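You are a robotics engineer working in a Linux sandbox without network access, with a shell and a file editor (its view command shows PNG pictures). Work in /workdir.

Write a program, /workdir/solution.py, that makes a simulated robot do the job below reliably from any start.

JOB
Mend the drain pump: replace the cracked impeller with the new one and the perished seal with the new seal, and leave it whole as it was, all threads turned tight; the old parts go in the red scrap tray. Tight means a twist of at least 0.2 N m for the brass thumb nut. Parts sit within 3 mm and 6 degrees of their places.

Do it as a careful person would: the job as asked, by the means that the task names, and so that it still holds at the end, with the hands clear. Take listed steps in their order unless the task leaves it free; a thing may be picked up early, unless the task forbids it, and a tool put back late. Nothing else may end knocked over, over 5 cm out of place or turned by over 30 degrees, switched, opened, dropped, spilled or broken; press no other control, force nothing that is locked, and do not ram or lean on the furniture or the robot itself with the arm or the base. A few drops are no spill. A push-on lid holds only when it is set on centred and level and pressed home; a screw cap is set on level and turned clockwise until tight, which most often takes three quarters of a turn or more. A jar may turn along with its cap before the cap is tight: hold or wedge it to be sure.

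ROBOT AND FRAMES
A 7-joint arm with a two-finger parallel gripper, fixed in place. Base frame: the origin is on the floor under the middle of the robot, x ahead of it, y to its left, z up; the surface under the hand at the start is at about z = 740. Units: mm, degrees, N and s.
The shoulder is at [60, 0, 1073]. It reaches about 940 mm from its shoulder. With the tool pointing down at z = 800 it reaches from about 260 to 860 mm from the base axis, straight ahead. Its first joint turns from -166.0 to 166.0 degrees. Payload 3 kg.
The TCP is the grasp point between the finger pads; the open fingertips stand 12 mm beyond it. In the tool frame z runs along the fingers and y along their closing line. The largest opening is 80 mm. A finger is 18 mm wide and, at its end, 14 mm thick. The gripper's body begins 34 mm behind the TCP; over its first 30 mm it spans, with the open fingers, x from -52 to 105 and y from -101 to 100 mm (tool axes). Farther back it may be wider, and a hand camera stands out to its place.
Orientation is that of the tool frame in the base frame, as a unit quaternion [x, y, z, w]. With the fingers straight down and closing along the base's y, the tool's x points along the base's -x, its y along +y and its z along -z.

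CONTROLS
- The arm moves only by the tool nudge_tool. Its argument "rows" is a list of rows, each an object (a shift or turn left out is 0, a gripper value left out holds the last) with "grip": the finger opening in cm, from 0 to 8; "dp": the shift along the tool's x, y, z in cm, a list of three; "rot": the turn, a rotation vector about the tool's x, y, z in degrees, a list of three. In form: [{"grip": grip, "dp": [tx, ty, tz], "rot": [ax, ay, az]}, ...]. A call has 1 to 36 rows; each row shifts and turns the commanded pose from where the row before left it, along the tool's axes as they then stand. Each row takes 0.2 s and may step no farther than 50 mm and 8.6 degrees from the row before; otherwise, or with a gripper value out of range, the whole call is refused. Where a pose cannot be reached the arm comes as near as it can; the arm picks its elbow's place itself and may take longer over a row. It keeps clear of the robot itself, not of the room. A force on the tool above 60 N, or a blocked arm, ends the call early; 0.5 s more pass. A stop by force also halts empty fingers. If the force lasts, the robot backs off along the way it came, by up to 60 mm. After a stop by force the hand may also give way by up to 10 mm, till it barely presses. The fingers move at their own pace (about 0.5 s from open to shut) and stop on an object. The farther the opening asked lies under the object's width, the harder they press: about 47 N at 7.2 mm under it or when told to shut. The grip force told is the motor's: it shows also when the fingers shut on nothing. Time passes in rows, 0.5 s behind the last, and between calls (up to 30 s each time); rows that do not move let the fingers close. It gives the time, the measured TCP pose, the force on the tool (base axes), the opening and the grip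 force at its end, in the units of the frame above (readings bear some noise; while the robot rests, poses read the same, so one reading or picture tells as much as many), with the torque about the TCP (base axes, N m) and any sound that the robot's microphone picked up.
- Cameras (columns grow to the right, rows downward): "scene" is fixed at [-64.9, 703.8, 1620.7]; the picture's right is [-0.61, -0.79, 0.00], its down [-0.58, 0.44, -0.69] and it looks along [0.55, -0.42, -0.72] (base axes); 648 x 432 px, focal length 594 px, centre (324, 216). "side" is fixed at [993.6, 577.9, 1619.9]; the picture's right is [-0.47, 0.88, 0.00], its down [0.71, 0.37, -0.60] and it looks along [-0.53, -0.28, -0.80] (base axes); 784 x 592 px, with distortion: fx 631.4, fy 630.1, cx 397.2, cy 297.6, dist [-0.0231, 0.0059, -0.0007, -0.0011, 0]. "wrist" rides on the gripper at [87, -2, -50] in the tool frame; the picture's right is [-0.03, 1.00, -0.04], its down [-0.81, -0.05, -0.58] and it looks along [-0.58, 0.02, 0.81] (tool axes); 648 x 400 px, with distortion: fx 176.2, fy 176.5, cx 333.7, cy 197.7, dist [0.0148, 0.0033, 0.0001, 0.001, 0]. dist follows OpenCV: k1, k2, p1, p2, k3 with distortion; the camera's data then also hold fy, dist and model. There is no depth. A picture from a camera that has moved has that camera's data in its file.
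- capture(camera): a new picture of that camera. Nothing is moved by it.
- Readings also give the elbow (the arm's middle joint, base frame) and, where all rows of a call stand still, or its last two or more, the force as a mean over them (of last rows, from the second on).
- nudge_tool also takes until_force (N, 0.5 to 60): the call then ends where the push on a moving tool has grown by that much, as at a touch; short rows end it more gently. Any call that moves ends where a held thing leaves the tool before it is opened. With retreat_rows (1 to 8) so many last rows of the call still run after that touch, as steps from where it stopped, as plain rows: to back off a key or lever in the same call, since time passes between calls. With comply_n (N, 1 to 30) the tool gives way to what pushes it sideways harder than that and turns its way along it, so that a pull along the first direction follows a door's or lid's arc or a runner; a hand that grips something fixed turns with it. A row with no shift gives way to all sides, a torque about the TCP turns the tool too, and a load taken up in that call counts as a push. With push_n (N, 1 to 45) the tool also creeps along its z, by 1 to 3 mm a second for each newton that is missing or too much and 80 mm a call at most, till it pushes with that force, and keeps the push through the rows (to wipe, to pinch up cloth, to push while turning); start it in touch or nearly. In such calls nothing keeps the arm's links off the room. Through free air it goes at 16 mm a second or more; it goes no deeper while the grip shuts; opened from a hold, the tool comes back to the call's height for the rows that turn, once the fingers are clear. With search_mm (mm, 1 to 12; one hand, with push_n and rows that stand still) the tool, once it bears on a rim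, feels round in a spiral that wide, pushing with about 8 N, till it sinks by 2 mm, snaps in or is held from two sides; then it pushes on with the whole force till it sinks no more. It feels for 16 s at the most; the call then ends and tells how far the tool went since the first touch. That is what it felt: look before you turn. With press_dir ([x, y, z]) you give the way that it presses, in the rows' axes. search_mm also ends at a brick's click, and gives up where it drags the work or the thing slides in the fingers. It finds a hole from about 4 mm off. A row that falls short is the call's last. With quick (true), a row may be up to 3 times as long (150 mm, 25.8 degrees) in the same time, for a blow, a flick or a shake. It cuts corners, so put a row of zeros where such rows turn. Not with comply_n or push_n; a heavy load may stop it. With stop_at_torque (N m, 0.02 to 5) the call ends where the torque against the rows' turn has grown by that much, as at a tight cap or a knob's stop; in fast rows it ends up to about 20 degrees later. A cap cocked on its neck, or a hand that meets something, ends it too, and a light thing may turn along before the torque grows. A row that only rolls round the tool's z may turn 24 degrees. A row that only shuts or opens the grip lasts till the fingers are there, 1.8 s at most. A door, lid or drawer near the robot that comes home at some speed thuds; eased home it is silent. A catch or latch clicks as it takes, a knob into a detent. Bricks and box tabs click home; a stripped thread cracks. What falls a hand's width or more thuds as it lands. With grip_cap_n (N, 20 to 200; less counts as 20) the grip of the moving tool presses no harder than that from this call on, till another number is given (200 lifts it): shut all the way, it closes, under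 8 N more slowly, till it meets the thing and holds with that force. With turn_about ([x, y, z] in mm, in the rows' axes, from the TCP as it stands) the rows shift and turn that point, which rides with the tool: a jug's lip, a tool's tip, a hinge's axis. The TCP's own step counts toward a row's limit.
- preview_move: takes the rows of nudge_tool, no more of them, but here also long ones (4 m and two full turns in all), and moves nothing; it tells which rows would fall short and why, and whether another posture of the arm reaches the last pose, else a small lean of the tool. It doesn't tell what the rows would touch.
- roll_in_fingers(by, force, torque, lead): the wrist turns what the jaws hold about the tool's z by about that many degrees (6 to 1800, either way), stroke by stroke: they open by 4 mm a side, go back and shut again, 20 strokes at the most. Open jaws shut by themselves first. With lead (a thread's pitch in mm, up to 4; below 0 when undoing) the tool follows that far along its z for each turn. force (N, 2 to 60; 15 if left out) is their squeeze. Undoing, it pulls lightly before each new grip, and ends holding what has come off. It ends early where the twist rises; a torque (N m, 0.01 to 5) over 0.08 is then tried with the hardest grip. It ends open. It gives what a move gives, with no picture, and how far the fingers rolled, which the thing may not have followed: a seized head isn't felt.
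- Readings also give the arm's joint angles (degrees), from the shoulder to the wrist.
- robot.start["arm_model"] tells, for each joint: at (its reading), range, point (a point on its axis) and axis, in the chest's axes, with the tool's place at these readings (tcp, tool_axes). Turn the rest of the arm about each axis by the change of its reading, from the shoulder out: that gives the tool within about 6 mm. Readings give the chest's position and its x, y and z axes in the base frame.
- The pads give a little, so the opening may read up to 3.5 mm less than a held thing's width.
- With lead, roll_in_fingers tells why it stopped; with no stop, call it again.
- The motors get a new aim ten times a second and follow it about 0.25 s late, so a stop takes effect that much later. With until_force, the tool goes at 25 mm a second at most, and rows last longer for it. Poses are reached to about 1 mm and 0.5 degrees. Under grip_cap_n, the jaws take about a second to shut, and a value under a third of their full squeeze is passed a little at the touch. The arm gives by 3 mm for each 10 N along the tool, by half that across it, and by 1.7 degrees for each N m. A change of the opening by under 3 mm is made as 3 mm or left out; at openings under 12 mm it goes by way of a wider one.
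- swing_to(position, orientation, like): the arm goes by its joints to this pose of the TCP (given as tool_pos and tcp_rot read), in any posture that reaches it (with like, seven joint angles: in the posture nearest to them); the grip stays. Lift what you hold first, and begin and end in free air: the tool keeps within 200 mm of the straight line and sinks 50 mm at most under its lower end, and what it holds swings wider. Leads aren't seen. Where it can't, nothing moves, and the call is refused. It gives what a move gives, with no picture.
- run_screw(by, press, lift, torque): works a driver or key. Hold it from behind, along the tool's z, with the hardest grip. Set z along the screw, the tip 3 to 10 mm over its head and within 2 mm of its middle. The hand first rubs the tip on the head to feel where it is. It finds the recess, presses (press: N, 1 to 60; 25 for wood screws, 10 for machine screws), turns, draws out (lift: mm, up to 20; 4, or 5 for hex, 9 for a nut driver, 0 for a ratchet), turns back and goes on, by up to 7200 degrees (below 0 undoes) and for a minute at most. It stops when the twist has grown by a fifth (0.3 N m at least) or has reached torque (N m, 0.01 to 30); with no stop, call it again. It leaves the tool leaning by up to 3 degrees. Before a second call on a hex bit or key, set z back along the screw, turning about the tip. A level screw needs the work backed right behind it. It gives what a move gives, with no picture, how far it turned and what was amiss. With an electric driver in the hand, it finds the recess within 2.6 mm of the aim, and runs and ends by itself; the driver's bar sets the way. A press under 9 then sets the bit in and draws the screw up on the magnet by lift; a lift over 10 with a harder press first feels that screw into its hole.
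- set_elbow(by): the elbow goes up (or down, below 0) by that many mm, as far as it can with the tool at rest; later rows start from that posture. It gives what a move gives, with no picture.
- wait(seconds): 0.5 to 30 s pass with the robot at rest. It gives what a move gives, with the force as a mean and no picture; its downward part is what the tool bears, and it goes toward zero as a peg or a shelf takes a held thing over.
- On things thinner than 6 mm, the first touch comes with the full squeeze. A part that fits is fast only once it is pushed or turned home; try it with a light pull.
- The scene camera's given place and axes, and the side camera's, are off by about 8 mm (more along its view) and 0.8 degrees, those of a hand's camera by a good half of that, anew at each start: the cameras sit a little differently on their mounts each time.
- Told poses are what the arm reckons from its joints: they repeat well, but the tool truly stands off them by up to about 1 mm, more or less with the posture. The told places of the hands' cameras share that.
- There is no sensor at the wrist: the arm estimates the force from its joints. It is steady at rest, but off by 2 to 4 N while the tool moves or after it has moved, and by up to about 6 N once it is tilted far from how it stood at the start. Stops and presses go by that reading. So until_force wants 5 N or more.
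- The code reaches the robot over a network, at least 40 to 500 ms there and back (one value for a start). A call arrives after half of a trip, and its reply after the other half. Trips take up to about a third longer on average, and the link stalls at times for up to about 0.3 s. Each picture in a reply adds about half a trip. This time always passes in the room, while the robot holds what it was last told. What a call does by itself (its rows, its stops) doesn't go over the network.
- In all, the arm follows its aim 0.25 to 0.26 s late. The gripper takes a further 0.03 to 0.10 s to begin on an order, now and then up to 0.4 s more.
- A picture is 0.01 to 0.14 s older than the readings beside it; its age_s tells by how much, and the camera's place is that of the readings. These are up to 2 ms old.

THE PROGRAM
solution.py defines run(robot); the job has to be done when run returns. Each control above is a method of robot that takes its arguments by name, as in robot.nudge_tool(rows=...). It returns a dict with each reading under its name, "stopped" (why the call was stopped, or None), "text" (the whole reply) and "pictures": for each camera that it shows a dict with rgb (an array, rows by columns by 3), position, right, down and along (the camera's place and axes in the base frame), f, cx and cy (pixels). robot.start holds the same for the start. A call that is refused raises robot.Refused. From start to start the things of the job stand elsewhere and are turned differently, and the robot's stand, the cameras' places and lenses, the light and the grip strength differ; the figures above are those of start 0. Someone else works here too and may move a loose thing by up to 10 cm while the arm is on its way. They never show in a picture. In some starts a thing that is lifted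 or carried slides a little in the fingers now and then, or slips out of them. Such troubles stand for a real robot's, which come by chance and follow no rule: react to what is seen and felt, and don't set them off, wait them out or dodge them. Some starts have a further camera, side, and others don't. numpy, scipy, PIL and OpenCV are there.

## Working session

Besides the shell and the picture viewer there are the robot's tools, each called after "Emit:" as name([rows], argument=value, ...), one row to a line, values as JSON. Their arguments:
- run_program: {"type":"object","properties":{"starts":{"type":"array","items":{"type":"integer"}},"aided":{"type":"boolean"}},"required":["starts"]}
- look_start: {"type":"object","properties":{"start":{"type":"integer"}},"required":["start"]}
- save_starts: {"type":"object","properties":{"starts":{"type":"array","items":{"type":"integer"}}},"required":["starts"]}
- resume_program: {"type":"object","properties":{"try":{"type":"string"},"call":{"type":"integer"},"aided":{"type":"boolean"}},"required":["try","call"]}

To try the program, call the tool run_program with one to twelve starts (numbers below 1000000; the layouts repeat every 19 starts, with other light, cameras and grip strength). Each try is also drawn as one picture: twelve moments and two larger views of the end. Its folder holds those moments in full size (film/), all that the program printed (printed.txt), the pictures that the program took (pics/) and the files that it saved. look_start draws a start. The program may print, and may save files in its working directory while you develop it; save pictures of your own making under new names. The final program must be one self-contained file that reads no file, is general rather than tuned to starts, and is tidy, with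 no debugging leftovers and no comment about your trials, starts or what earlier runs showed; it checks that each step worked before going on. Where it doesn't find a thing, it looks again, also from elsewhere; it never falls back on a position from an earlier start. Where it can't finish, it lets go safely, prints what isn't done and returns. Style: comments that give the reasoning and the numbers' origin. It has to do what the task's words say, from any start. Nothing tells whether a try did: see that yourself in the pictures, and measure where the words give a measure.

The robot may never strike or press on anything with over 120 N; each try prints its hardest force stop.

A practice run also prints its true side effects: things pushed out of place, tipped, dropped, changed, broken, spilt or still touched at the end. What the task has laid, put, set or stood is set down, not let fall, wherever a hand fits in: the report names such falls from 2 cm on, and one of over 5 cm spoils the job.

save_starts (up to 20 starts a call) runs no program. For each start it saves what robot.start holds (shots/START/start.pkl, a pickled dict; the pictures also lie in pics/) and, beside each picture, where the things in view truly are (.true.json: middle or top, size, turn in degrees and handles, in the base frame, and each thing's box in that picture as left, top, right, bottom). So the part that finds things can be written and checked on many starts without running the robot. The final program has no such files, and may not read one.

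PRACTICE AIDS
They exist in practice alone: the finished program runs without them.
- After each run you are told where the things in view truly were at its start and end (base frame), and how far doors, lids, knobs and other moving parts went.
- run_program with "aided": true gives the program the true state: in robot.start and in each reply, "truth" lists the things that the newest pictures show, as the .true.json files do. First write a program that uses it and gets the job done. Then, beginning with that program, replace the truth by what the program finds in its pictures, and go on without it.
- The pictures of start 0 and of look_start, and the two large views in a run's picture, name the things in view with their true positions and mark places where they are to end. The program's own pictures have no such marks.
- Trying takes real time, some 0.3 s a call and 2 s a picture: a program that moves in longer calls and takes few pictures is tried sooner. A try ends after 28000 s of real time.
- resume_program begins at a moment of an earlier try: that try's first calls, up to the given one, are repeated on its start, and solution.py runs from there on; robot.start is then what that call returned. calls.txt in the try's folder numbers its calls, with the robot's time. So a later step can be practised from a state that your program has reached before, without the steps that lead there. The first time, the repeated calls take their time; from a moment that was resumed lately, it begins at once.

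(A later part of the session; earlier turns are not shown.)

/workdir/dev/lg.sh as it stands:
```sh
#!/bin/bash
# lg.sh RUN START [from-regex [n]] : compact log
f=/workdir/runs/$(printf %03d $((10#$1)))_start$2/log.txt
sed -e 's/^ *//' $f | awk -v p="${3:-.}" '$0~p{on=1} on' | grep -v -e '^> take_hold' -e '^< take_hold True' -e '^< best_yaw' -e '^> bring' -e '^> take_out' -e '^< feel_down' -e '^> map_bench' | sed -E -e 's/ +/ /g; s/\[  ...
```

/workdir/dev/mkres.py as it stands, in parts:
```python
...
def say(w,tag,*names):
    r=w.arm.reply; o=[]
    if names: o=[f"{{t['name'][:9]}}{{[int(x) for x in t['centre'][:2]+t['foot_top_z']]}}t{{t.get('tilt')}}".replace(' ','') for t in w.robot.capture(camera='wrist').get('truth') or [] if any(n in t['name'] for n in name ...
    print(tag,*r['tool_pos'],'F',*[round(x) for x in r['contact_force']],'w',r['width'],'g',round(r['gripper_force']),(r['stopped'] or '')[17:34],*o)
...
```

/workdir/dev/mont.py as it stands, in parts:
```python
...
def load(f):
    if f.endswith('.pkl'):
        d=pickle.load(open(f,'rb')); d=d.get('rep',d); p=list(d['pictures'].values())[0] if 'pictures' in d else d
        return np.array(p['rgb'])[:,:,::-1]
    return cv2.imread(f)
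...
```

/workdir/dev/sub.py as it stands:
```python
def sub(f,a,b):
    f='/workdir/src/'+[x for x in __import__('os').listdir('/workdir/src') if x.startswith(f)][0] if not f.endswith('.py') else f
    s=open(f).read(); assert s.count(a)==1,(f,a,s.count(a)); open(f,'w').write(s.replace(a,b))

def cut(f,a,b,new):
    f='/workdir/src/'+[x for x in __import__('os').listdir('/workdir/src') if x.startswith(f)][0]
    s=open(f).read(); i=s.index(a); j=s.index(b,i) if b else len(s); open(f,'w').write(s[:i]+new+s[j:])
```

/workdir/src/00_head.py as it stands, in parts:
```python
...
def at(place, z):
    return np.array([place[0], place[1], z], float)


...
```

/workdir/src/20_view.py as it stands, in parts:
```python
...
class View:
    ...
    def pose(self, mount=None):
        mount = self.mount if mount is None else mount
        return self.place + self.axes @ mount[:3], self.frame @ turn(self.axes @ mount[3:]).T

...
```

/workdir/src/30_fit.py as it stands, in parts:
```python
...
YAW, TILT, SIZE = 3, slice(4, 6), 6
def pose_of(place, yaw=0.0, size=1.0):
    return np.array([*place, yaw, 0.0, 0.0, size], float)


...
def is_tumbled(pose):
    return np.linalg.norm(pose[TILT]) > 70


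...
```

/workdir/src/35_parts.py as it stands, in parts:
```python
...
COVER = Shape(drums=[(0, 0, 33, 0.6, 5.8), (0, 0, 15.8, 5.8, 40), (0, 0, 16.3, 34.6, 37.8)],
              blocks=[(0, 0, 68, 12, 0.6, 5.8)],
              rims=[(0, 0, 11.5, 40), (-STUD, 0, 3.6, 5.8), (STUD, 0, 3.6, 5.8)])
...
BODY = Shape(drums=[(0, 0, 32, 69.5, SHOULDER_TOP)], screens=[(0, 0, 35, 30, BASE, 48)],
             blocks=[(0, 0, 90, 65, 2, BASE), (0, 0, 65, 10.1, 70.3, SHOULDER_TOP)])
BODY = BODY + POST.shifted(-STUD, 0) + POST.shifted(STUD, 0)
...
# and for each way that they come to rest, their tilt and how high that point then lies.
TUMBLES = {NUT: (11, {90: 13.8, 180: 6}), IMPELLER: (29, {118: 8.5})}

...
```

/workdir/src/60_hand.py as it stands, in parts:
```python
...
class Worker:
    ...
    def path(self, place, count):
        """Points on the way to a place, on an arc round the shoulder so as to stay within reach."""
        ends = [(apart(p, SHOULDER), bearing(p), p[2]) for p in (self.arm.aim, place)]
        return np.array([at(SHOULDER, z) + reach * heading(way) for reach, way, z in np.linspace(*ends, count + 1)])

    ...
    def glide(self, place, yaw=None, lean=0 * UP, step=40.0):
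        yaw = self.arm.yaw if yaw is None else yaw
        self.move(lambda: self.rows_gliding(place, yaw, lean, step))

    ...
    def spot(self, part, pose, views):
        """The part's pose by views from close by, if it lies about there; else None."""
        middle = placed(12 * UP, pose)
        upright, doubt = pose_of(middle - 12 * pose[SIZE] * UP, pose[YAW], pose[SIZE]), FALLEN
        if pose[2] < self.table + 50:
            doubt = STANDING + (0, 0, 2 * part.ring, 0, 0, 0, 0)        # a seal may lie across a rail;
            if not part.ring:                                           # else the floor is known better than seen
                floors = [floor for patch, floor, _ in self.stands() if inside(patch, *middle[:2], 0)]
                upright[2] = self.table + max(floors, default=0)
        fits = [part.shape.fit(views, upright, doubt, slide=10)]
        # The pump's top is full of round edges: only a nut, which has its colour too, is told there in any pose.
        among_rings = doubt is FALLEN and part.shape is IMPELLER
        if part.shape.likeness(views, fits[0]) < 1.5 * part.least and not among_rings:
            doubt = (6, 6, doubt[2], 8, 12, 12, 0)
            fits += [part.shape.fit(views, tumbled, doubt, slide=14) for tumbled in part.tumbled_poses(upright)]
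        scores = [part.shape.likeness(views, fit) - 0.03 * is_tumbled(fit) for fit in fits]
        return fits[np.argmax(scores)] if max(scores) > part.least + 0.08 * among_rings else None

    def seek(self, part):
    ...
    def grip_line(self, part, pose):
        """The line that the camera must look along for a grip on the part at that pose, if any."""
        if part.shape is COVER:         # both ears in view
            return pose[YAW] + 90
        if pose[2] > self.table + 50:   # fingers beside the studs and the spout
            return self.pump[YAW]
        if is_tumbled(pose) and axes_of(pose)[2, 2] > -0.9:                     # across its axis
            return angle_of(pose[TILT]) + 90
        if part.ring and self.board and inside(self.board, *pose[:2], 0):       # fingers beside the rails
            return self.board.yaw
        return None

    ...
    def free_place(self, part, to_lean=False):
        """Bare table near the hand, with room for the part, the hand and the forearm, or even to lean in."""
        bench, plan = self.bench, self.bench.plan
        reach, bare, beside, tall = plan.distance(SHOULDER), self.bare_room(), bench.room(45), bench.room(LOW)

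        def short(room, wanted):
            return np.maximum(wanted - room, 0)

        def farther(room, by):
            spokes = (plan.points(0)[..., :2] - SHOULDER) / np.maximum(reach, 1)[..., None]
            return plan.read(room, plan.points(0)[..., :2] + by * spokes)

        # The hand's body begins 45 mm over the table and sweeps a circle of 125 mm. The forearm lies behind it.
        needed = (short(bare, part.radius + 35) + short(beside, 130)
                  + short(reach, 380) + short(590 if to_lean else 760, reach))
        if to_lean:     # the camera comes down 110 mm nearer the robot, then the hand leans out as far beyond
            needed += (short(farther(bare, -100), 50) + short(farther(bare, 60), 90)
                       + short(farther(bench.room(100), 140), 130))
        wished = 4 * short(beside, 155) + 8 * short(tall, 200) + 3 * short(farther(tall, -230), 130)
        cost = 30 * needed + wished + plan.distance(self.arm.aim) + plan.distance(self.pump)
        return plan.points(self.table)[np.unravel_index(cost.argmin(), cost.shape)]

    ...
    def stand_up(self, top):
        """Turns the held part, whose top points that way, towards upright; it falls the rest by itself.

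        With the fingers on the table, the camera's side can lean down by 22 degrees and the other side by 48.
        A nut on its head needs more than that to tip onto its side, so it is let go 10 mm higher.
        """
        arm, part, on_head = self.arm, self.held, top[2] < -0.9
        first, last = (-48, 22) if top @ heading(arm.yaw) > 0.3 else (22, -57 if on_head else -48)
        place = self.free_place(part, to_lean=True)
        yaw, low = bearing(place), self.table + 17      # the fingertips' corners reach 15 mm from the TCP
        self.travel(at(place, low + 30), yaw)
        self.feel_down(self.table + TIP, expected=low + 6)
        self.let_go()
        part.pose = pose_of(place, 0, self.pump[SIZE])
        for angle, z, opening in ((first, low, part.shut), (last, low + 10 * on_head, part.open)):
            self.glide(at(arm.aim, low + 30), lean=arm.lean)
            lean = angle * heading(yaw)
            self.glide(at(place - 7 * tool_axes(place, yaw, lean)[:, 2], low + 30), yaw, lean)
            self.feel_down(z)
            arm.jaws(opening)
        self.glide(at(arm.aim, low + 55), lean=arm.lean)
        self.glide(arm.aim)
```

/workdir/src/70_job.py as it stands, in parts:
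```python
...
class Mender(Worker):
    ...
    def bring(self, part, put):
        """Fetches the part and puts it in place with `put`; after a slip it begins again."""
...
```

```bash
cd /workdir && T=1 dev/lg.sh 52 64 '^! park' 400 | grep -v -e '^#[0-9]* t' | awk '!/^L / || $NF>0.13' | cut -c1-130 | head -50; python3 - <<'E'
import pickle,glob
for f in sorted(glob.glob('/workdir/runs/052_start64/v*.pkl'))[-7:]:
    r=pickle.load(open(f,'rb'))['rep']
    print(f[-8:],[(t['centre'],t['yaw'],t.get('tilt'),t['foot_top_z']) for t in r['truth'] if 'cover' in t['name']])
E
```

```text
! park Lost('the cover slipped from the fingers')
> fetch cover
> seek cover
> ease_arm
#118 v015 T:p-cover[717.0,-25.0,722.0,815.0]y-89t117
> spot cover [733.18 -70.14 746.8 85.26] 1v
> look_from_above [742.51 19.37 746.8 ]
> ease_arm
#121 v016
> look_from_above [723.85 -159.66 746.8 ]
> ease_arm
#123 v017
> find_part cover 2v . 750.80 ()
L 2v [708.89 -54.79 751.32 87.66] 0.17
L 2v [708.28 -29.26 743.41 103.96] 0.16
> find_part cover 2v . 750.80 ()
L 2v [708.89 -54.79 751.32 87.66] 0.17
L 2v [708.28 -29.26 743.41 103.96] 0.16
> look_from_above [882.37 -85.69 746.8 ]
> ease_arm
#125 v018
> look_from_above [583.99 -54.6 746.8 ]
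> ease_arm
#127 v019
> find_part cover 4v . 750.80 ()
L 4v [594.85 78.19 730.57 2.17] 0.16
L 4v [708.93 -56.02 753.6 87.44] 0.17
L 4v [773.76 184.97 746.4 85.98] 0.18
L 4v [815.75 154.05 752.95 26.85] 0.16
L 4v [845.19 185.35 754.41 120.59] 0.17
> find_part cover 4v . 750.80 ()
L 4v [594.85 78.19 730.57 2.17] 0.16
L 4v [708.93 -56.02 753.6 87.44] 0.17
L 4v [773.76 184.97 746.4 85.98] 0.18
L 4v [815.75 154.05 752.95 26.85] 0.16
L 4v [845.19 185.35 754.41 120.59] 0.17
> look_from_above [762.2 208.35 746.8 ]
> ease_arm
#129 v020
> look_from_above [704.16 -348.64 746.8 ]
> ease_arm
#131 v021
> find_part cover 6v . 750.80 ()
L 6v [602.76 64.61 755.79 8.04] 0.14
L 6v [709.12 -56.68 753.02 86.39] 0.16
L 6v [846.25 187.25 752.32 121.45] 0.17
L 6v [653.57 68.08 729.95 7.29] 0.14
L 6v [773.63 185.14 747.31 86.15] 0.16
L 6v [844.67 244.37 748.9 83.15] 0.20
> find_part cover 6v . 750.80 ()
v015.pkl [([717.0, -25.0, 769.0], -89.0, 117, [722.0, 815.0])]
v016.pkl [([717.0, -25.0, 769.0], -89.0, 117, [722.0, 815.0])]
v017.pkl [([717.0, -25.0, 769.0], -89.0, 117, [722.0, 815.0])]
v018.pkl [([717.0, -25.0, 769.0], -89.0, 117, [722.0, 815.0])]
v019.pkl [([717.0, -25.0, 769.0], -89.0, 117, [722.0, 815.0])]
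v020.pkl [([717.0, -25.0, 769.0], -89.0, 117, [722.0, 815.0])]
v021.pkl [([717.0, -25.0, 769.0], -89.0, 117, [722.0, 815.0])]
```

```bash
cd /workdir && python3 - <<'E'
import pickle,cv2,numpy as np
ims=[]
for n in (15,16):
    r=pickle.load(open(f'/workdir/runs/052_start64/v{n:03d}.pkl','rb'))['rep']
    ims.append(np.array(r['pictures']['wrist']['rgb'])[...,::-1])
a=cv2.resize(ims[0][40:340,174:474],None,fx=1.6,fy=1.6,interpolation=cv2.INTER_CUBIC); b=cv2.resize(ims[1][90:250,274:434],None,fx=3,fy=3,interpolation=cv2.INTER_CUBIC)
cv2.imwrite('/workdir/tmp/a.png',np.hstack([a,b]))
E
```

```text
(no output)
```

View /workdir/tmp/a.png

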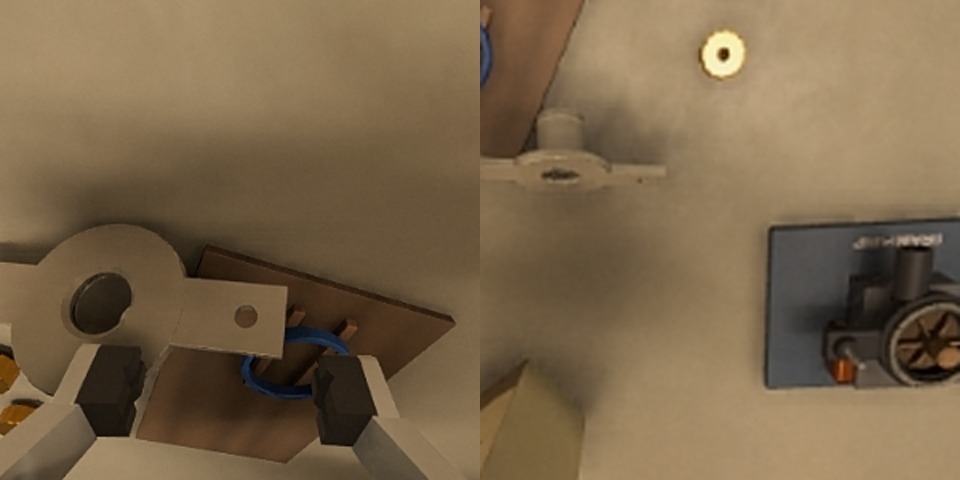

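```bash
cd /workdir && python3 - <<'E'
import sys; sys.path.insert(0,'dev')
from sub import *
sub('35','IMPELLER: (29, {118: 8.5})}','IMPELLER: (29, {118: 8.5}), COVER: (34, {117: 17})}')
sub('60','short(bare, part.radius + 35)','short(bare, max(part.radius + 14, 52))')
sub('60','''            self.glide(at(arm.aim, low + 30), lean=arm.lean)
''','''            self.glide(at(arm.aim, low + 42), lean=arm.lean)
''')
sub('60','[:, 2], low + 30), yaw, lean)','[:, 2], low + 42), yaw, lean)')
E
cat > dev/x2.py <<'E'
def exp(w,robot):
    arm=w.arm; S=w.pump[SIZE]; w.pump_shape=BODY
    w.nuts[0].pose=pose_of((594,81,w.table),0,S); w.nuts[1].pose=pose_of((655,71,w.table),0,S)
    w.cover.pose=pose_of((733.2,-70.1,w.table),85.3,S)
    say(w,'start','cover')
    f=w.stand_up
    def g(top): f(top); say(w,'stood','cover')
    w.stand_up=g
    w.bring(w.cover,w.park); say(w,'parked','cover')
E
python3 dev/mkres.py runs/052_start64 take_stock dev/x2.py
```

```text
(no output)
```

Emit:
resume_program(try="052_start64", call=115, aided=true)

```text
start 64: the program ran to its end; ended at 385 s after 37 calls; force stops 0; side effects: the hand isn't clear of pump cover; picture: runs/053_start64/film.png
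truly, at the start (base frame, mm): drain pump middle [810.0, 213.0, 799.0], turned -83.0 degrees; new impeller middle [499.0, 155.0, 763.0], turned 22.0 degrees; new seal middle [667.0, -99.0, 761.0], turned -112.0 degrees; pump cover middle [810.0, 213.0, 849.0], turned -83.0 degrees; brass thumb nut middle [804.0, 265.0, 844.0], turned -83.0 degrees; brass thumb nut middle [817.0, 160.0, 844.0], turned -83.0 degrees; perished seal middle [810.0, 213.0, 826.0], turned -83.0 degrees; pump scrap top [760.0, 490.0, 750.0], turned -102.0 degrees; peaches jar middle [574.0, 327.0, 809.0], turned 155.0 degrees
truly, at the end (base frame, mm): drain pump middle [810.0, 213.0, 799.0], turned -83.0 degrees; new impeller middle [499.0, 155.0, 763.0], turned 22.0 degrees; new seal middle [667.0, -99.0, 761.0], turned -112.0 degrees; pump cover middle [717.0, -24.0, 768.0], turned -87.0 degrees; brass thumb nut middle [594.0, 81.0, 755.0], turned 47.0 degrees; brass thumb nut middle [655.0, 71.0, 755.0], turned 53.0 degrees; cracked impeller middle [810.0, 213.0, 830.0], turned -83.0 degrees; perished seal middle [810.0, 213.0, 826.0], turned -83.0 degrees; pump scrap top [760.0, 490.0, 750.0], turned -102.0 degrees; spares board middle [621.0, -81.0, 752.0], turned -112.0 degrees; rice box middle [941.0, -67.0, 841.0], turned -47.0 degrees; night light carton middle [846.0, -318.0, 849.0], turned 106.0 degrees; peaches jar middle [574.0, 327.0, 809.0], turned 155.0 degrees
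start 732.0 -70.7 1096.4 F 0 1 1 w 0.0 g 35 : the held thing  pumpcove[716,-23,715,823]t117
olution.py", line 1151, in seek
    raise Failed(f"the {part.name} can't be found or reached")
<run_path>.Failed: the cover can't be found or reached
```

```bash
cd /workdir && T=1 dev/lg.sh 53 64 . 600 | grep -v -e '^#[0-9]* t' -e ease_arm -e look_from -e find_part| awk '!/^L / || ($2=="1v" && $NF>0.15)' | cut -c1-130 | head -30
```

```text
#1 v001
> fetch cover
> seek cover
#4 v002 T:p-cover[717.0,-26.0,722.0,815.0]y-89t117
> spot cover [733.2 -70.1 746.8 85.3] 1v
#7 v003
#9 v004
> find_stray cover 2v
< find_stray [729.24 -18.46 746.8 0.]
#12 v005 T:p-cover[717.0,-26.0,722.0,815.0]y-89t117
> spot cover [729.24 -18.46 746.8 0.] 1v
L 1v [733.83 -23.92 777.71 286.94 11.95 -116.16 0.95] 0.46
< spot [733.83 -23.92 777.71 286.94 11.95 -116.16 0.95]
#15 v006 T:p-cover[717.0,-24.0,717.0,819.0]y-89t116
> spot cover [733.83 -23.92 777.71 286.94 11.95 -116.16 0.95] 2v
#18 v007
#20 v008
> find_stray cover 4v
< find_stray [729.24 -18.46 746.8 0.]
#23 v009 T:p-cover[717.0,-24.0,717.0,819.0]y-89t116
> spot cover [729.24 -18.46 746.8 0.] 1v
L 1v [733.91 -22.65 777.71 294.78 17.03 -114.58 0.95] 0.43
< spot [733.91 -22.65 777.71 294.78 17.03 -114.58 0.95]
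#26 v010 T:p-cover[717.0,-24.0,717.0,819.0]y-88t116
> spot cover [733.91 -22.65 777.71 294.78 17.03 -114.58 0.95] 2v
#29 v011
#31 v012
> find_stray cover 6v
< find_stray [729.24 -18.46 746.8 0.]
#34 v013 T:p-cover[717.0,-24.0,717.0,819.0]y-88t116
```

```bash
cd /workdir && T=1 dev/lg.sh 53 64 '^< spot' 22 | cut -c1-130 | head -20
```

```text
< spot [733.83 -23.92 777.71 286.94 11.95 -116.16 0.95]
> ease_arm
#13 t324.5 n12 [705.7,-27.1,808.5] [0.2 -0.1 17.2] F [0.3,2.2,0.6] Tz 0.02 w 49.8 g 0.1 
#14 t325.8 n2 [705.2,-27.2,808.2] [0.2 -0.1 17.2] F [1.2,1.9,2.0] Tz 0.07 w 49.8 g 0.1 
#15 v006 T:p-cover[717.0,-24.0,717.0,819.0]y-89t116
> spot cover [733.83 -23.92 777.71 286.94 11.95 -116.16 0.95] 2v
L 2v [719.88 -24.03 746.8 285.31] 0.08
L 2v [719.88 -24.03 746.8 285.31] 0.08
L 2v [717.74 -14.88 777.71 2.97 115.43 -9.62 0.95] 0.04
L 2v [712.12 -17.82 777.71 30.4 107.18 60.31 0.95] 0.06
L 2v [706.85 -22.12 777.71 61.16 58.27 108.29 0.95] 0.08
L 2v [711.78 -23.49 777.71 85.94 2.23 126.53 0.95] 0.12
L 2v [706.25 -25.86 777.71 123.53 -65.09 103.43 0.95] 0.11
L 2v [729.22 -38.32 777.71 150.08 -106.49 62.89 0.95] 0.08
L 2v [730.4 -29.98 777.71 177.74 -104.57 -0.73 0.95] 0.07
L 2v [721.36 -43.4 777.71 208.2 -107.03 -61.23 0.95] 0.06
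L 2v [727.86 -29.83 777.71 239.92 -59.59 -106.5 0.95] 0.08
L 2v [733.38 -24.75 777.71 278.41 6.91 -117.59 0.95] 0.25
L 2v [728.65 -14.54 777.71 297.57 66.09 -101.13 0.95] 0.08
L 2v [721.33 -20.75 777.71 330.36 103.57 -49.16 0.95] 0.07
```

```bash
cd /workdir && python3 - <<'E'
import sys; sys.path.insert(0,'dev')
from sub import *
sub('60','''        return fits[np.argmax(scores)] if max(scores) > part.least + 0.08 * among_rings else None
''','''        least = part.least + 0.08 * among_rings - 0.06 * (len(views) > 1)       # later views only have to agree
        return fits[np.argmax(scores)] if max(scores) > least else None
''')
sub('60','''        if part.shape is COVER:         # both ears in view
''','''        if part.shape is COVER and not is_tumbled(pose):                        # both ears in view
''')
sub('60','''        if pose[2] > self.table + 50:   # fingers beside the studs and the spout
''','''        if pose[2] > self.table + 50:                                           # fingers beside studs and spout
''')
E
python3 dev/mkres.py runs/052_start64 take_stock dev/x2.py
```

```text
(no output)
```

Emit:
resume_program(try="052_start64", call=115, aided=true)

```text
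start 64: the program ran to its end; ended at 344 s after 23 calls; force stops 0; side effects: the hand isn't clear of pump cover; picture: runs/054_start64/film.png
truly, at the start (base frame, mm): drain pump middle [810.0, 213.0, 799.0], turned -83.0 degrees; new impeller middle [499.0, 155.0, 763.0], turned 22.0 degrees; new seal middle [667.0, -99.0, 761.0], turned -112.0 degrees; pump cover middle [810.0, 213.0, 849.0], turned -83.0 degrees; brass thumb nut middle [804.0, 265.0, 844.0], turned -83.0 degrees; brass thumb nut middle [817.0, 160.0, 844.0], turned -83.0 degrees; perished seal middle [810.0, 213.0, 826.0], turned -83.0 degrees; pump scrap top [760.0, 490.0, 750.0], turned -102.0 degrees; peaches jar middle [574.0, 327.0, 809.0], turned 155.0 degrees
truly, at the end (base frame, mm): drain pump middle [810.0, 213.0, 799.0], turned -83.0 degrees; new impeller middle [499.0, 155.0, 763.0], turned 22.0 degrees; new seal middle [667.0, -99.0, 761.0], turned -112.0 degrees; pump cover middle [482.0, 57.0, 766.0], turned -97.0 degrees; brass thumb nut middle [594.0, 81.0, 755.0], turned 47.0 degrees; brass thumb nut middle [655.0, 71.0, 755.0], turned 53.0 degrees; cracked impeller middle [810.0, 213.0, 830.0], turned -83.0 degrees; perished seal middle [810.0, 213.0, 826.0], turned -83.0 degrees; pump scrap top [760.0, 490.0, 750.0], turned -102.0 degrees; spares board middle [621.0, -81.0, 752.0], turned -112.0 degrees; peaches jar middle [574.0, 327.0, 809.0], turned 155.0 degrees
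start 583.7 -253.1 818.8 F 0 1 2 w 30.7 g 46  pumpcove[583,-253,790,829]t0
parked 483.3 56.3 813.5 F -1 1 2 w 44.7 g 0  pumpcove[482,57,746,785]t0
```

```bash
cd /workdir && cat dev/mk.sh && wc -l src/*.py && awk 'length>120' src/*.py | head && ls
```

```text
#!/bin/bash
# dev build (with logger) by default; "final" builds the clean file
cd /workdir; if [ "$1" = final ]; then cat src/*.py > solution.py; else cat src/*.py dev/logger.py "$@" > solution.py; fi; python3 -c "import solution" && wc -l solution.py
   68 src/00_head.py
  135 src/10_arm.py
  112 src/20_view.py
  287 src/30_fit.py
   96 src/35_parts.py
  141 src/50_map.py
  475 src/60_hand.py
  495 src/70_job.py
 1809 total
bak
dev
pics
runs
shots
solution.py
src
start0
tmp
```

```bash
cd /workdir && cat src/00_head.py src/10_arm.py src/20_view.py
```

```text
"""Mend the drain pump: new impeller and seal in, the old ones into the scrap tray.

Lengths are in mm, angles in degrees, places in the base frame unless said otherwise.
"""
from collections import namedtuple
from contextlib import suppress

import cv2
import numpy as np
from scipy import ndimage
from scipy.spatial.transform import Rotation

UP = np.array([0.0, 0.0, 1.0])
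SHOULDER = np.array([60.0, 0.0])
TABLE_GUESS = 740.0     # the task's figure; the pump's foot gives the true height
TIP = 12.0              # the fingertips stand this far beyond the TCP


def turn(vector):
    """The rotation matrix of a rotation vector."""
    return Rotation.from_rotvec(vector, degrees=True).as_matrix()


def turn_vector(matrix):
    return Rotation.from_matrix(matrix).as_rotvec(degrees=True)


def heading(angle):
    """The level unit vector at that angle from x."""
    return np.array([np.cos(np.radians(angle)), np.sin(np.radians(angle)), 0.0])


def angle_of(vector):
    return np.degrees(np.arctan2(vector[1], vector[0]))


def bearing(place):
    """The direction of a place as seen from the shoulder."""
    return angle_of(np.asarray(place)[:2] - SHOULDER)


def wrap(angle, period=360.0):
    return (angle + period / 2) % period - period / 2


def at(place, z):
    return np.array([place[0], place[1], z], float)


def apart(a, b):
    """The level distance of two places."""
    return np.hypot(a[0] - b[0], a[1] - b[1])


def circle_round(place, radii):
    return np.array([place + radius * heading(angle) for radius in radii for angle in range(0, 360, 10)])


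class Failed(Exception):
    """A step can't be done."""


class Blocked(Failed):
    """The hand can't get to a place."""


class Lost(Failed):
    """The part is no longer in the fingers."""


# ---------------------------------------------------------------------------------------------
# The arm
# ---------------------------------------------------------------------------------------------

def tool_axes(place, yaw, lean=0 * UP):
    """Fingers down, the hand camera looking towards `yaw`, the jaws closing across that.

    `lean` is a level vector: the way that the fingers point off the vertical, and by how many degrees.
    They lean out by as much more as it takes to reach the place. By the arm's model the wrist lies 207 mm
    up the tool and 88 mm nearer the robot, and gets 719 mm from the shoulder (at z = 1073) at full stretch.
    """
    out = heading(bearing(place))
    while True:
        leaning = turn(np.cross(lean, UP))
        wrist = place[:3] + leaning @ (207 * UP - 88 * out)
        if lean @ out >= 40 or np.linalg.norm(wrist - at(SHOULDER, 1073)) < 712:
            return leaning @ turn(yaw * UP) @ np.diag([-1.0, 1.0, -1.0])
        lean = lean + 0.5 * out


def lean_of(axes):
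    angle = np.degrees(np.arccos(min(-axes[2, 2], 1)))
    return heading(angle_of(axes[:, 2])) * angle * (angle > 1)


class Arm:
    """Moves the tool to poses in the base frame.

    Rows count from the commanded pose, which the robot doesn't tell. It is kept here as `aim`,
    and a Kalman filter mends it from the readings, since every stop leaves it a little unsure.
    """

    NOISE = np.diag([0.45 ** 2] * 3 + [0.17 ** 2] * 3)      # how far readings stray from the aim
    AFTER_STOP = np.diag([1.5 ** 2] * 3 + [1.0 ** 2] * 3)

    def __init__(self, robot):
        self.robot = robot
        self.read(robot.start if "tool_pos" in robot.start else robot.wait(seconds=0.5))
        self.take_aim()

    def read(self, reply):
        self.reply = reply
        self.tcp = np.array(reply["tool_pos"], float)
        self.axes = Rotation.from_quat(reply["tcp_rot"]).as_matrix()
        self.opening, self.force = reply["width"], np.array(reply["contact_force"], float)

    def take_aim(self):
        self.aim, self.aim_axes, self.unsure = self.tcp, self.axes, self.AFTER_STOP
        self.last_aim = self.aim

    def mend_aim(self):
        lever = np.eye(6)
        lever[:3, 3:] = np.cross(np.radians(self.aim - self.last_aim), np.eye(3))
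        unsure = lever @ self.unsure @ lever.T + 0.02 * self.NOISE
        gain = unsure @ np.linalg.inv(unsure + self.NOISE)
        change = gain @ np.r_[self.tcp - self.aim, turn_vector(self.axes @ self.aim_axes.T)]
        self.aim, self.aim_axes = self.aim + change[:3], turn(change[3:]) @ self.aim_axes
        self.last_aim, self.unsure = self.aim, unsure - gain @ unsure

    @property
    def lean(self):
        return lean_of(self.aim_axes)

    @property
    def yaw(self):
        """The yaw, counted on through the last joint's range, whose middle lies 45 degrees left of the bearing."""
        upright = turn(np.cross(UP, self.lean)) @ self.aim_axes
        middle = bearing(self.aim) + 45
        return middle + wrap(angle_of(-upright[:, 0]) - middle)

    def row(self, place, rotation):
        """One row, rounded as the robot rounds it, so that the aim stays true."""
        shift, rotation = np.round((place - self.aim) @ self.aim_axes / 10, 2), np.round(rotation, 1)
        self.aim, self.aim_axes = self.aim + self.aim_axes @ shift * 10, self.aim_axes @ turn(rotation)
        return {"dp": shift.tolist(), "rot": rotation.tolist()}

    def rows_to(self, place, axes=None, step=40.0):
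        start = self.aim
        rotation = np.zeros(3) if axes is None else turn_vector(self.aim_axes.T @ axes)
        count = int(max(np.ceil(np.linalg.norm(place - start) / step), np.ceil(np.linalg.norm(rotation) / 8.4), 1))
        return [self.row(start + (place - start) * (i + 1) / count, rotation / count) for i in range(count)]

    def rows_rolling(self, angle, shift=0 * UP, step=23.9):
        """Rows that roll the tool clockwise as seen from above. Shifting next to nothing, they may turn 24 degrees."""
        start, count = self.aim, int(max(np.ceil(abs(angle) / step), 1))
        turned = np.round(np.linspace(0, angle, count + 1), 1)
        return [self.row(start + shift * (i + 1) / count, (turned[i + 1] - turned[i]) * UP) for i in range(count)]

    def rows_to_height(self, z, step=40.0):
        return self.rows_to(at(self.aim, z), step=step)

    def send(self, rows, free=True, **options):
        """Runs the rows and tells why they stopped, if they did. `free`: the tool touches nothing at their end."""
        for first in range(0, len(rows), 36):
            self.read(self.robot.nudge_tool(rows=rows[first:first + 36], **options))
            stop = self.reply["stopped"]
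            if stop and "row's line" in stop:       # a touch; all guarded moves here are upright
                self.aim = at(self.aim, self.tcp[2])
                self.unsure = self.unsure + np.diag([0, 0, 1.0, 0, 0, 0])
            elif stop:
                self.take_aim()
            if stop:
                return stop
        off = np.linalg.norm(self.tcp - self.aim) * free
        if off > 5:                     # after rows that fall short, the robot counts from where it got to
            self.take_aim()
        elif free:
            self.mend_aim()
        return "it fell short" if off > 20 else None

    def raise_elbow(self):
        """Turns of the hand make the elbow creep sideways and down, until it would cramp the arm."""
        if abs((self.reply["elbow"] - at(SHOULDER, 0)) @ heading(bearing(self.tcp) + 90)) > 90:
            self.read(self.robot.set_elbow(by=300))
            self.take_aim()

    @property
    def wound_up(self):
        """Where the upper arm stands upright, joints 1 and 3 can turn against each other until one is at its end."""
        return abs(self.reply["joint angles"][2]) > 90

    def unwind(self):
        """Turns joints 1 and 3 back. The upper arm must stand upright, so that the tool stays where it is."""
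        like = [bearing(self.tcp), 0, 0, 110, 0, 70, 0]
        self.read(self.robot.swing_to(position=self.reply["tool_pos"], orientation=self.reply["tcp_rot"], like=like))
        self.take_aim()

    def jaws(self, opening):
        self.send([jaw_row(opening), {}], free=False)


def jaw_row(opening):
    return {"grip": round(float(np.clip(opening, 0, 80)) / 10, 2)}


# ---------------------------------------------------------------------------------------------
# Pictures
# ---------------------------------------------------------------------------------------------

def sample(image, pixels):
    """An image's values at an (n, m, 2) array of pixels; zero outside it."""
    pixels = np.asarray(pixels, np.float32)
    return cv2.remap(image, pixels[..., 0], pixels[..., 1], cv2.INTER_LINEAR)


def blur(image, sigma):
    return cv2.GaussianBlur(np.asarray(image, np.float32), (0, 0), sigma)


def disc(radius):
    return cv2.getStructuringElement(cv2.MORPH_ELLIPSE, (2 * radius + 1,) * 2)


class View:
    """A picture of the hand camera, with the tool's pose and opening at that time.

    `mount` is the shift and turn (tool axes) by which the camera truly sits off its told place.
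    All views share that array, so a better estimate of it also mends the earlier views.
    """

    def __init__(self, picture, tcp, axes, opening, mount):
        self.tcp, self.axes, self.opening, self.mount = tcp, axes, opening, mount
        self.place = np.array(picture["position"], float)
        self.frame = np.array([picture[key] for key in ("right", "down", "along")], float)
        self.focal = np.array([picture["f"], picture.get("fy", picture["f"])], float)
        self.centre = np.array([picture["cx"], picture["cy"]], float) - 0.5     # pixels' middles
        self.lens = np.array(picture.get("dist", np.zeros(5)), float)
        # Logarithms make an edge count alike in light and shade; the offset tames grain in the dark.
        red, green, blue = np.log(blur(picture["rgb"], 0.8) + 14.0).transpose(2, 0, 1)
        self.tones = np.dstack([(red + green + blue) / 3, blur(red - green, 0.7),
                                blur(blue - (red + green) / 2, 0.7)])           # light, redness, blueness
        self.slope_x = cv2.Scharr(self.tones, -1, 1, 0) / 32
        self.slope_y = cv2.Scharr(self.tones, -1, 0, 1) / 32
        self.slope = np.sqrt((self.slope_x ** 2 + self.slope_y ** 2).sum(2))
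        self.grain = float(np.median(self.slope))
        self.clear = self.clear_of_hand()

    def pose(self, mount=None):
        mount = self.mount if mount is None else mount
        return self.place + self.axes @ mount[:3], self.frame @ turn(self.axes @ mount[3:]).T

    def project(self, points, mount=None):
        """The pixels of points; those far outside the field of view land off the picture."""
        eye, frame = self.pose(mount)
        local = (points - eye) @ frame.T
        depth = np.maximum(local[..., 2], 1e-3)
        x, y = local[..., 0] / depth, local[..., 1] / depth
        r2 = np.minimum(x * x + y * y, 6.0)
        k1, k2, p1, p2, k3 = self.lens
        radial = 1 + r2 * (k1 + r2 * (k2 + r2 * k3))
        pixels = np.stack([x * radial + 2 * p1 * x * y + p2 * (r2 + 2 * x * x),
                           y * radial + 2 * p2 * x * y + p1 * (r2 + 2 * y * y)], -1) * self.focal + self.centre
        folded = 1 + r2 * (3 * k1 + r2 * (5 * k2 + r2 * 7 * k3)) < 0.2         # the lens formula turns back
        pixels[(r2 >= 6.0) | folded] = -1e3
        return pixels

    def clear_of_hand(self):
        """1 where the picture shows the room, 0 on the fingers, the gripper's body and the border."""
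        clear = np.zeros(self.slope.shape, np.float32)
        clear[3:-3, 3:-3] = 1
        half = self.opening / 2
        solids = [[(x, y, -32) for x in (-45, -20, 10) for y in np.linspace(-100, 100, 21)]]
        for side in (-1, 1):
            pad = [(10, -1, 13), (10, 15, 13), (10, -1, -9), (10, 20, -9)]
            link = [(10, 6, -5), (10, 20, -5), (14, 12, -36), (14, 58, -36)]
            solids += [[(s * x, side * (half + y), z) for x, y, z in part for s in (-1, 1)] for part in (pad, link)]
        for solid in solids:
            pixels = self.project(self.tcp + np.array(solid, float) @ self.axes.T)
            pixels = pixels[pixels[:, 0] > -1e3].astype(np.int32)
            if len(pixels) > 2:
                cv2.fillConvexPoly(clear, cv2.convexHull(pixels), 0)
        # Until the mount is known the fingers may show 8 mm off, at 100 mm from the camera.
        margin = int(self.focal[0] * (0.01 if self.mount.any() else 0.08))
        return cv2.erode(clear, disc(margin), borderType=cv2.BORDER_REPLICATE)

    def edge_strength(self, pixels, normals):
        """From 0 to 1: how clearly an edge runs through each pixel (n, m, 2) square to its normal (n, 2)."""
        sx, sy = sample(self.slope_x, pixels), sample(self.slope_y, pixels)
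        nx, ny = normals[:, 0, None, None], normals[:, 1, None, None]
        across = np.linalg.norm(sx * nx + sy * ny, axis=-1)
        along = np.linalg.norm(sy * nx - sx * ny, axis=-1)
        step = np.maximum(across - 0.7 * along, 0)
        return step / (step + 0.02 + 2 * self.grain)


class Plan:
    """A level grid of square cells round some places."""

    def __init__(self, places, margin, step):
        places = np.array([place[:2] for place in places])
        self.corner, self.step = places.min(0) - margin, step
        x, y = (np.arange(low, high, step) for low, high in zip(self.corner, places.max(0) + margin + step))
        self.x, self.y = np.meshgrid(x, y)
        self.shape = self.x.shape

    def points(self, z):
        return np.dstack([self.x, self.y, np.full(self.shape, z)])

    def read(self, layer, places):
        """A layer's values in the cells nearest to the places."""
        cells = np.round((np.asarray(places)[..., :2] - self.corner) / self.step).astype(int)
        return layer[np.clip(cells[..., 1], 0, self.shape[0] - 1), np.clip(cells[..., 0], 0, self.shape[1] - 1)]

    def distance(self, place):
        return np.hypot(self.x - place[0], self.y - place[1])
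```

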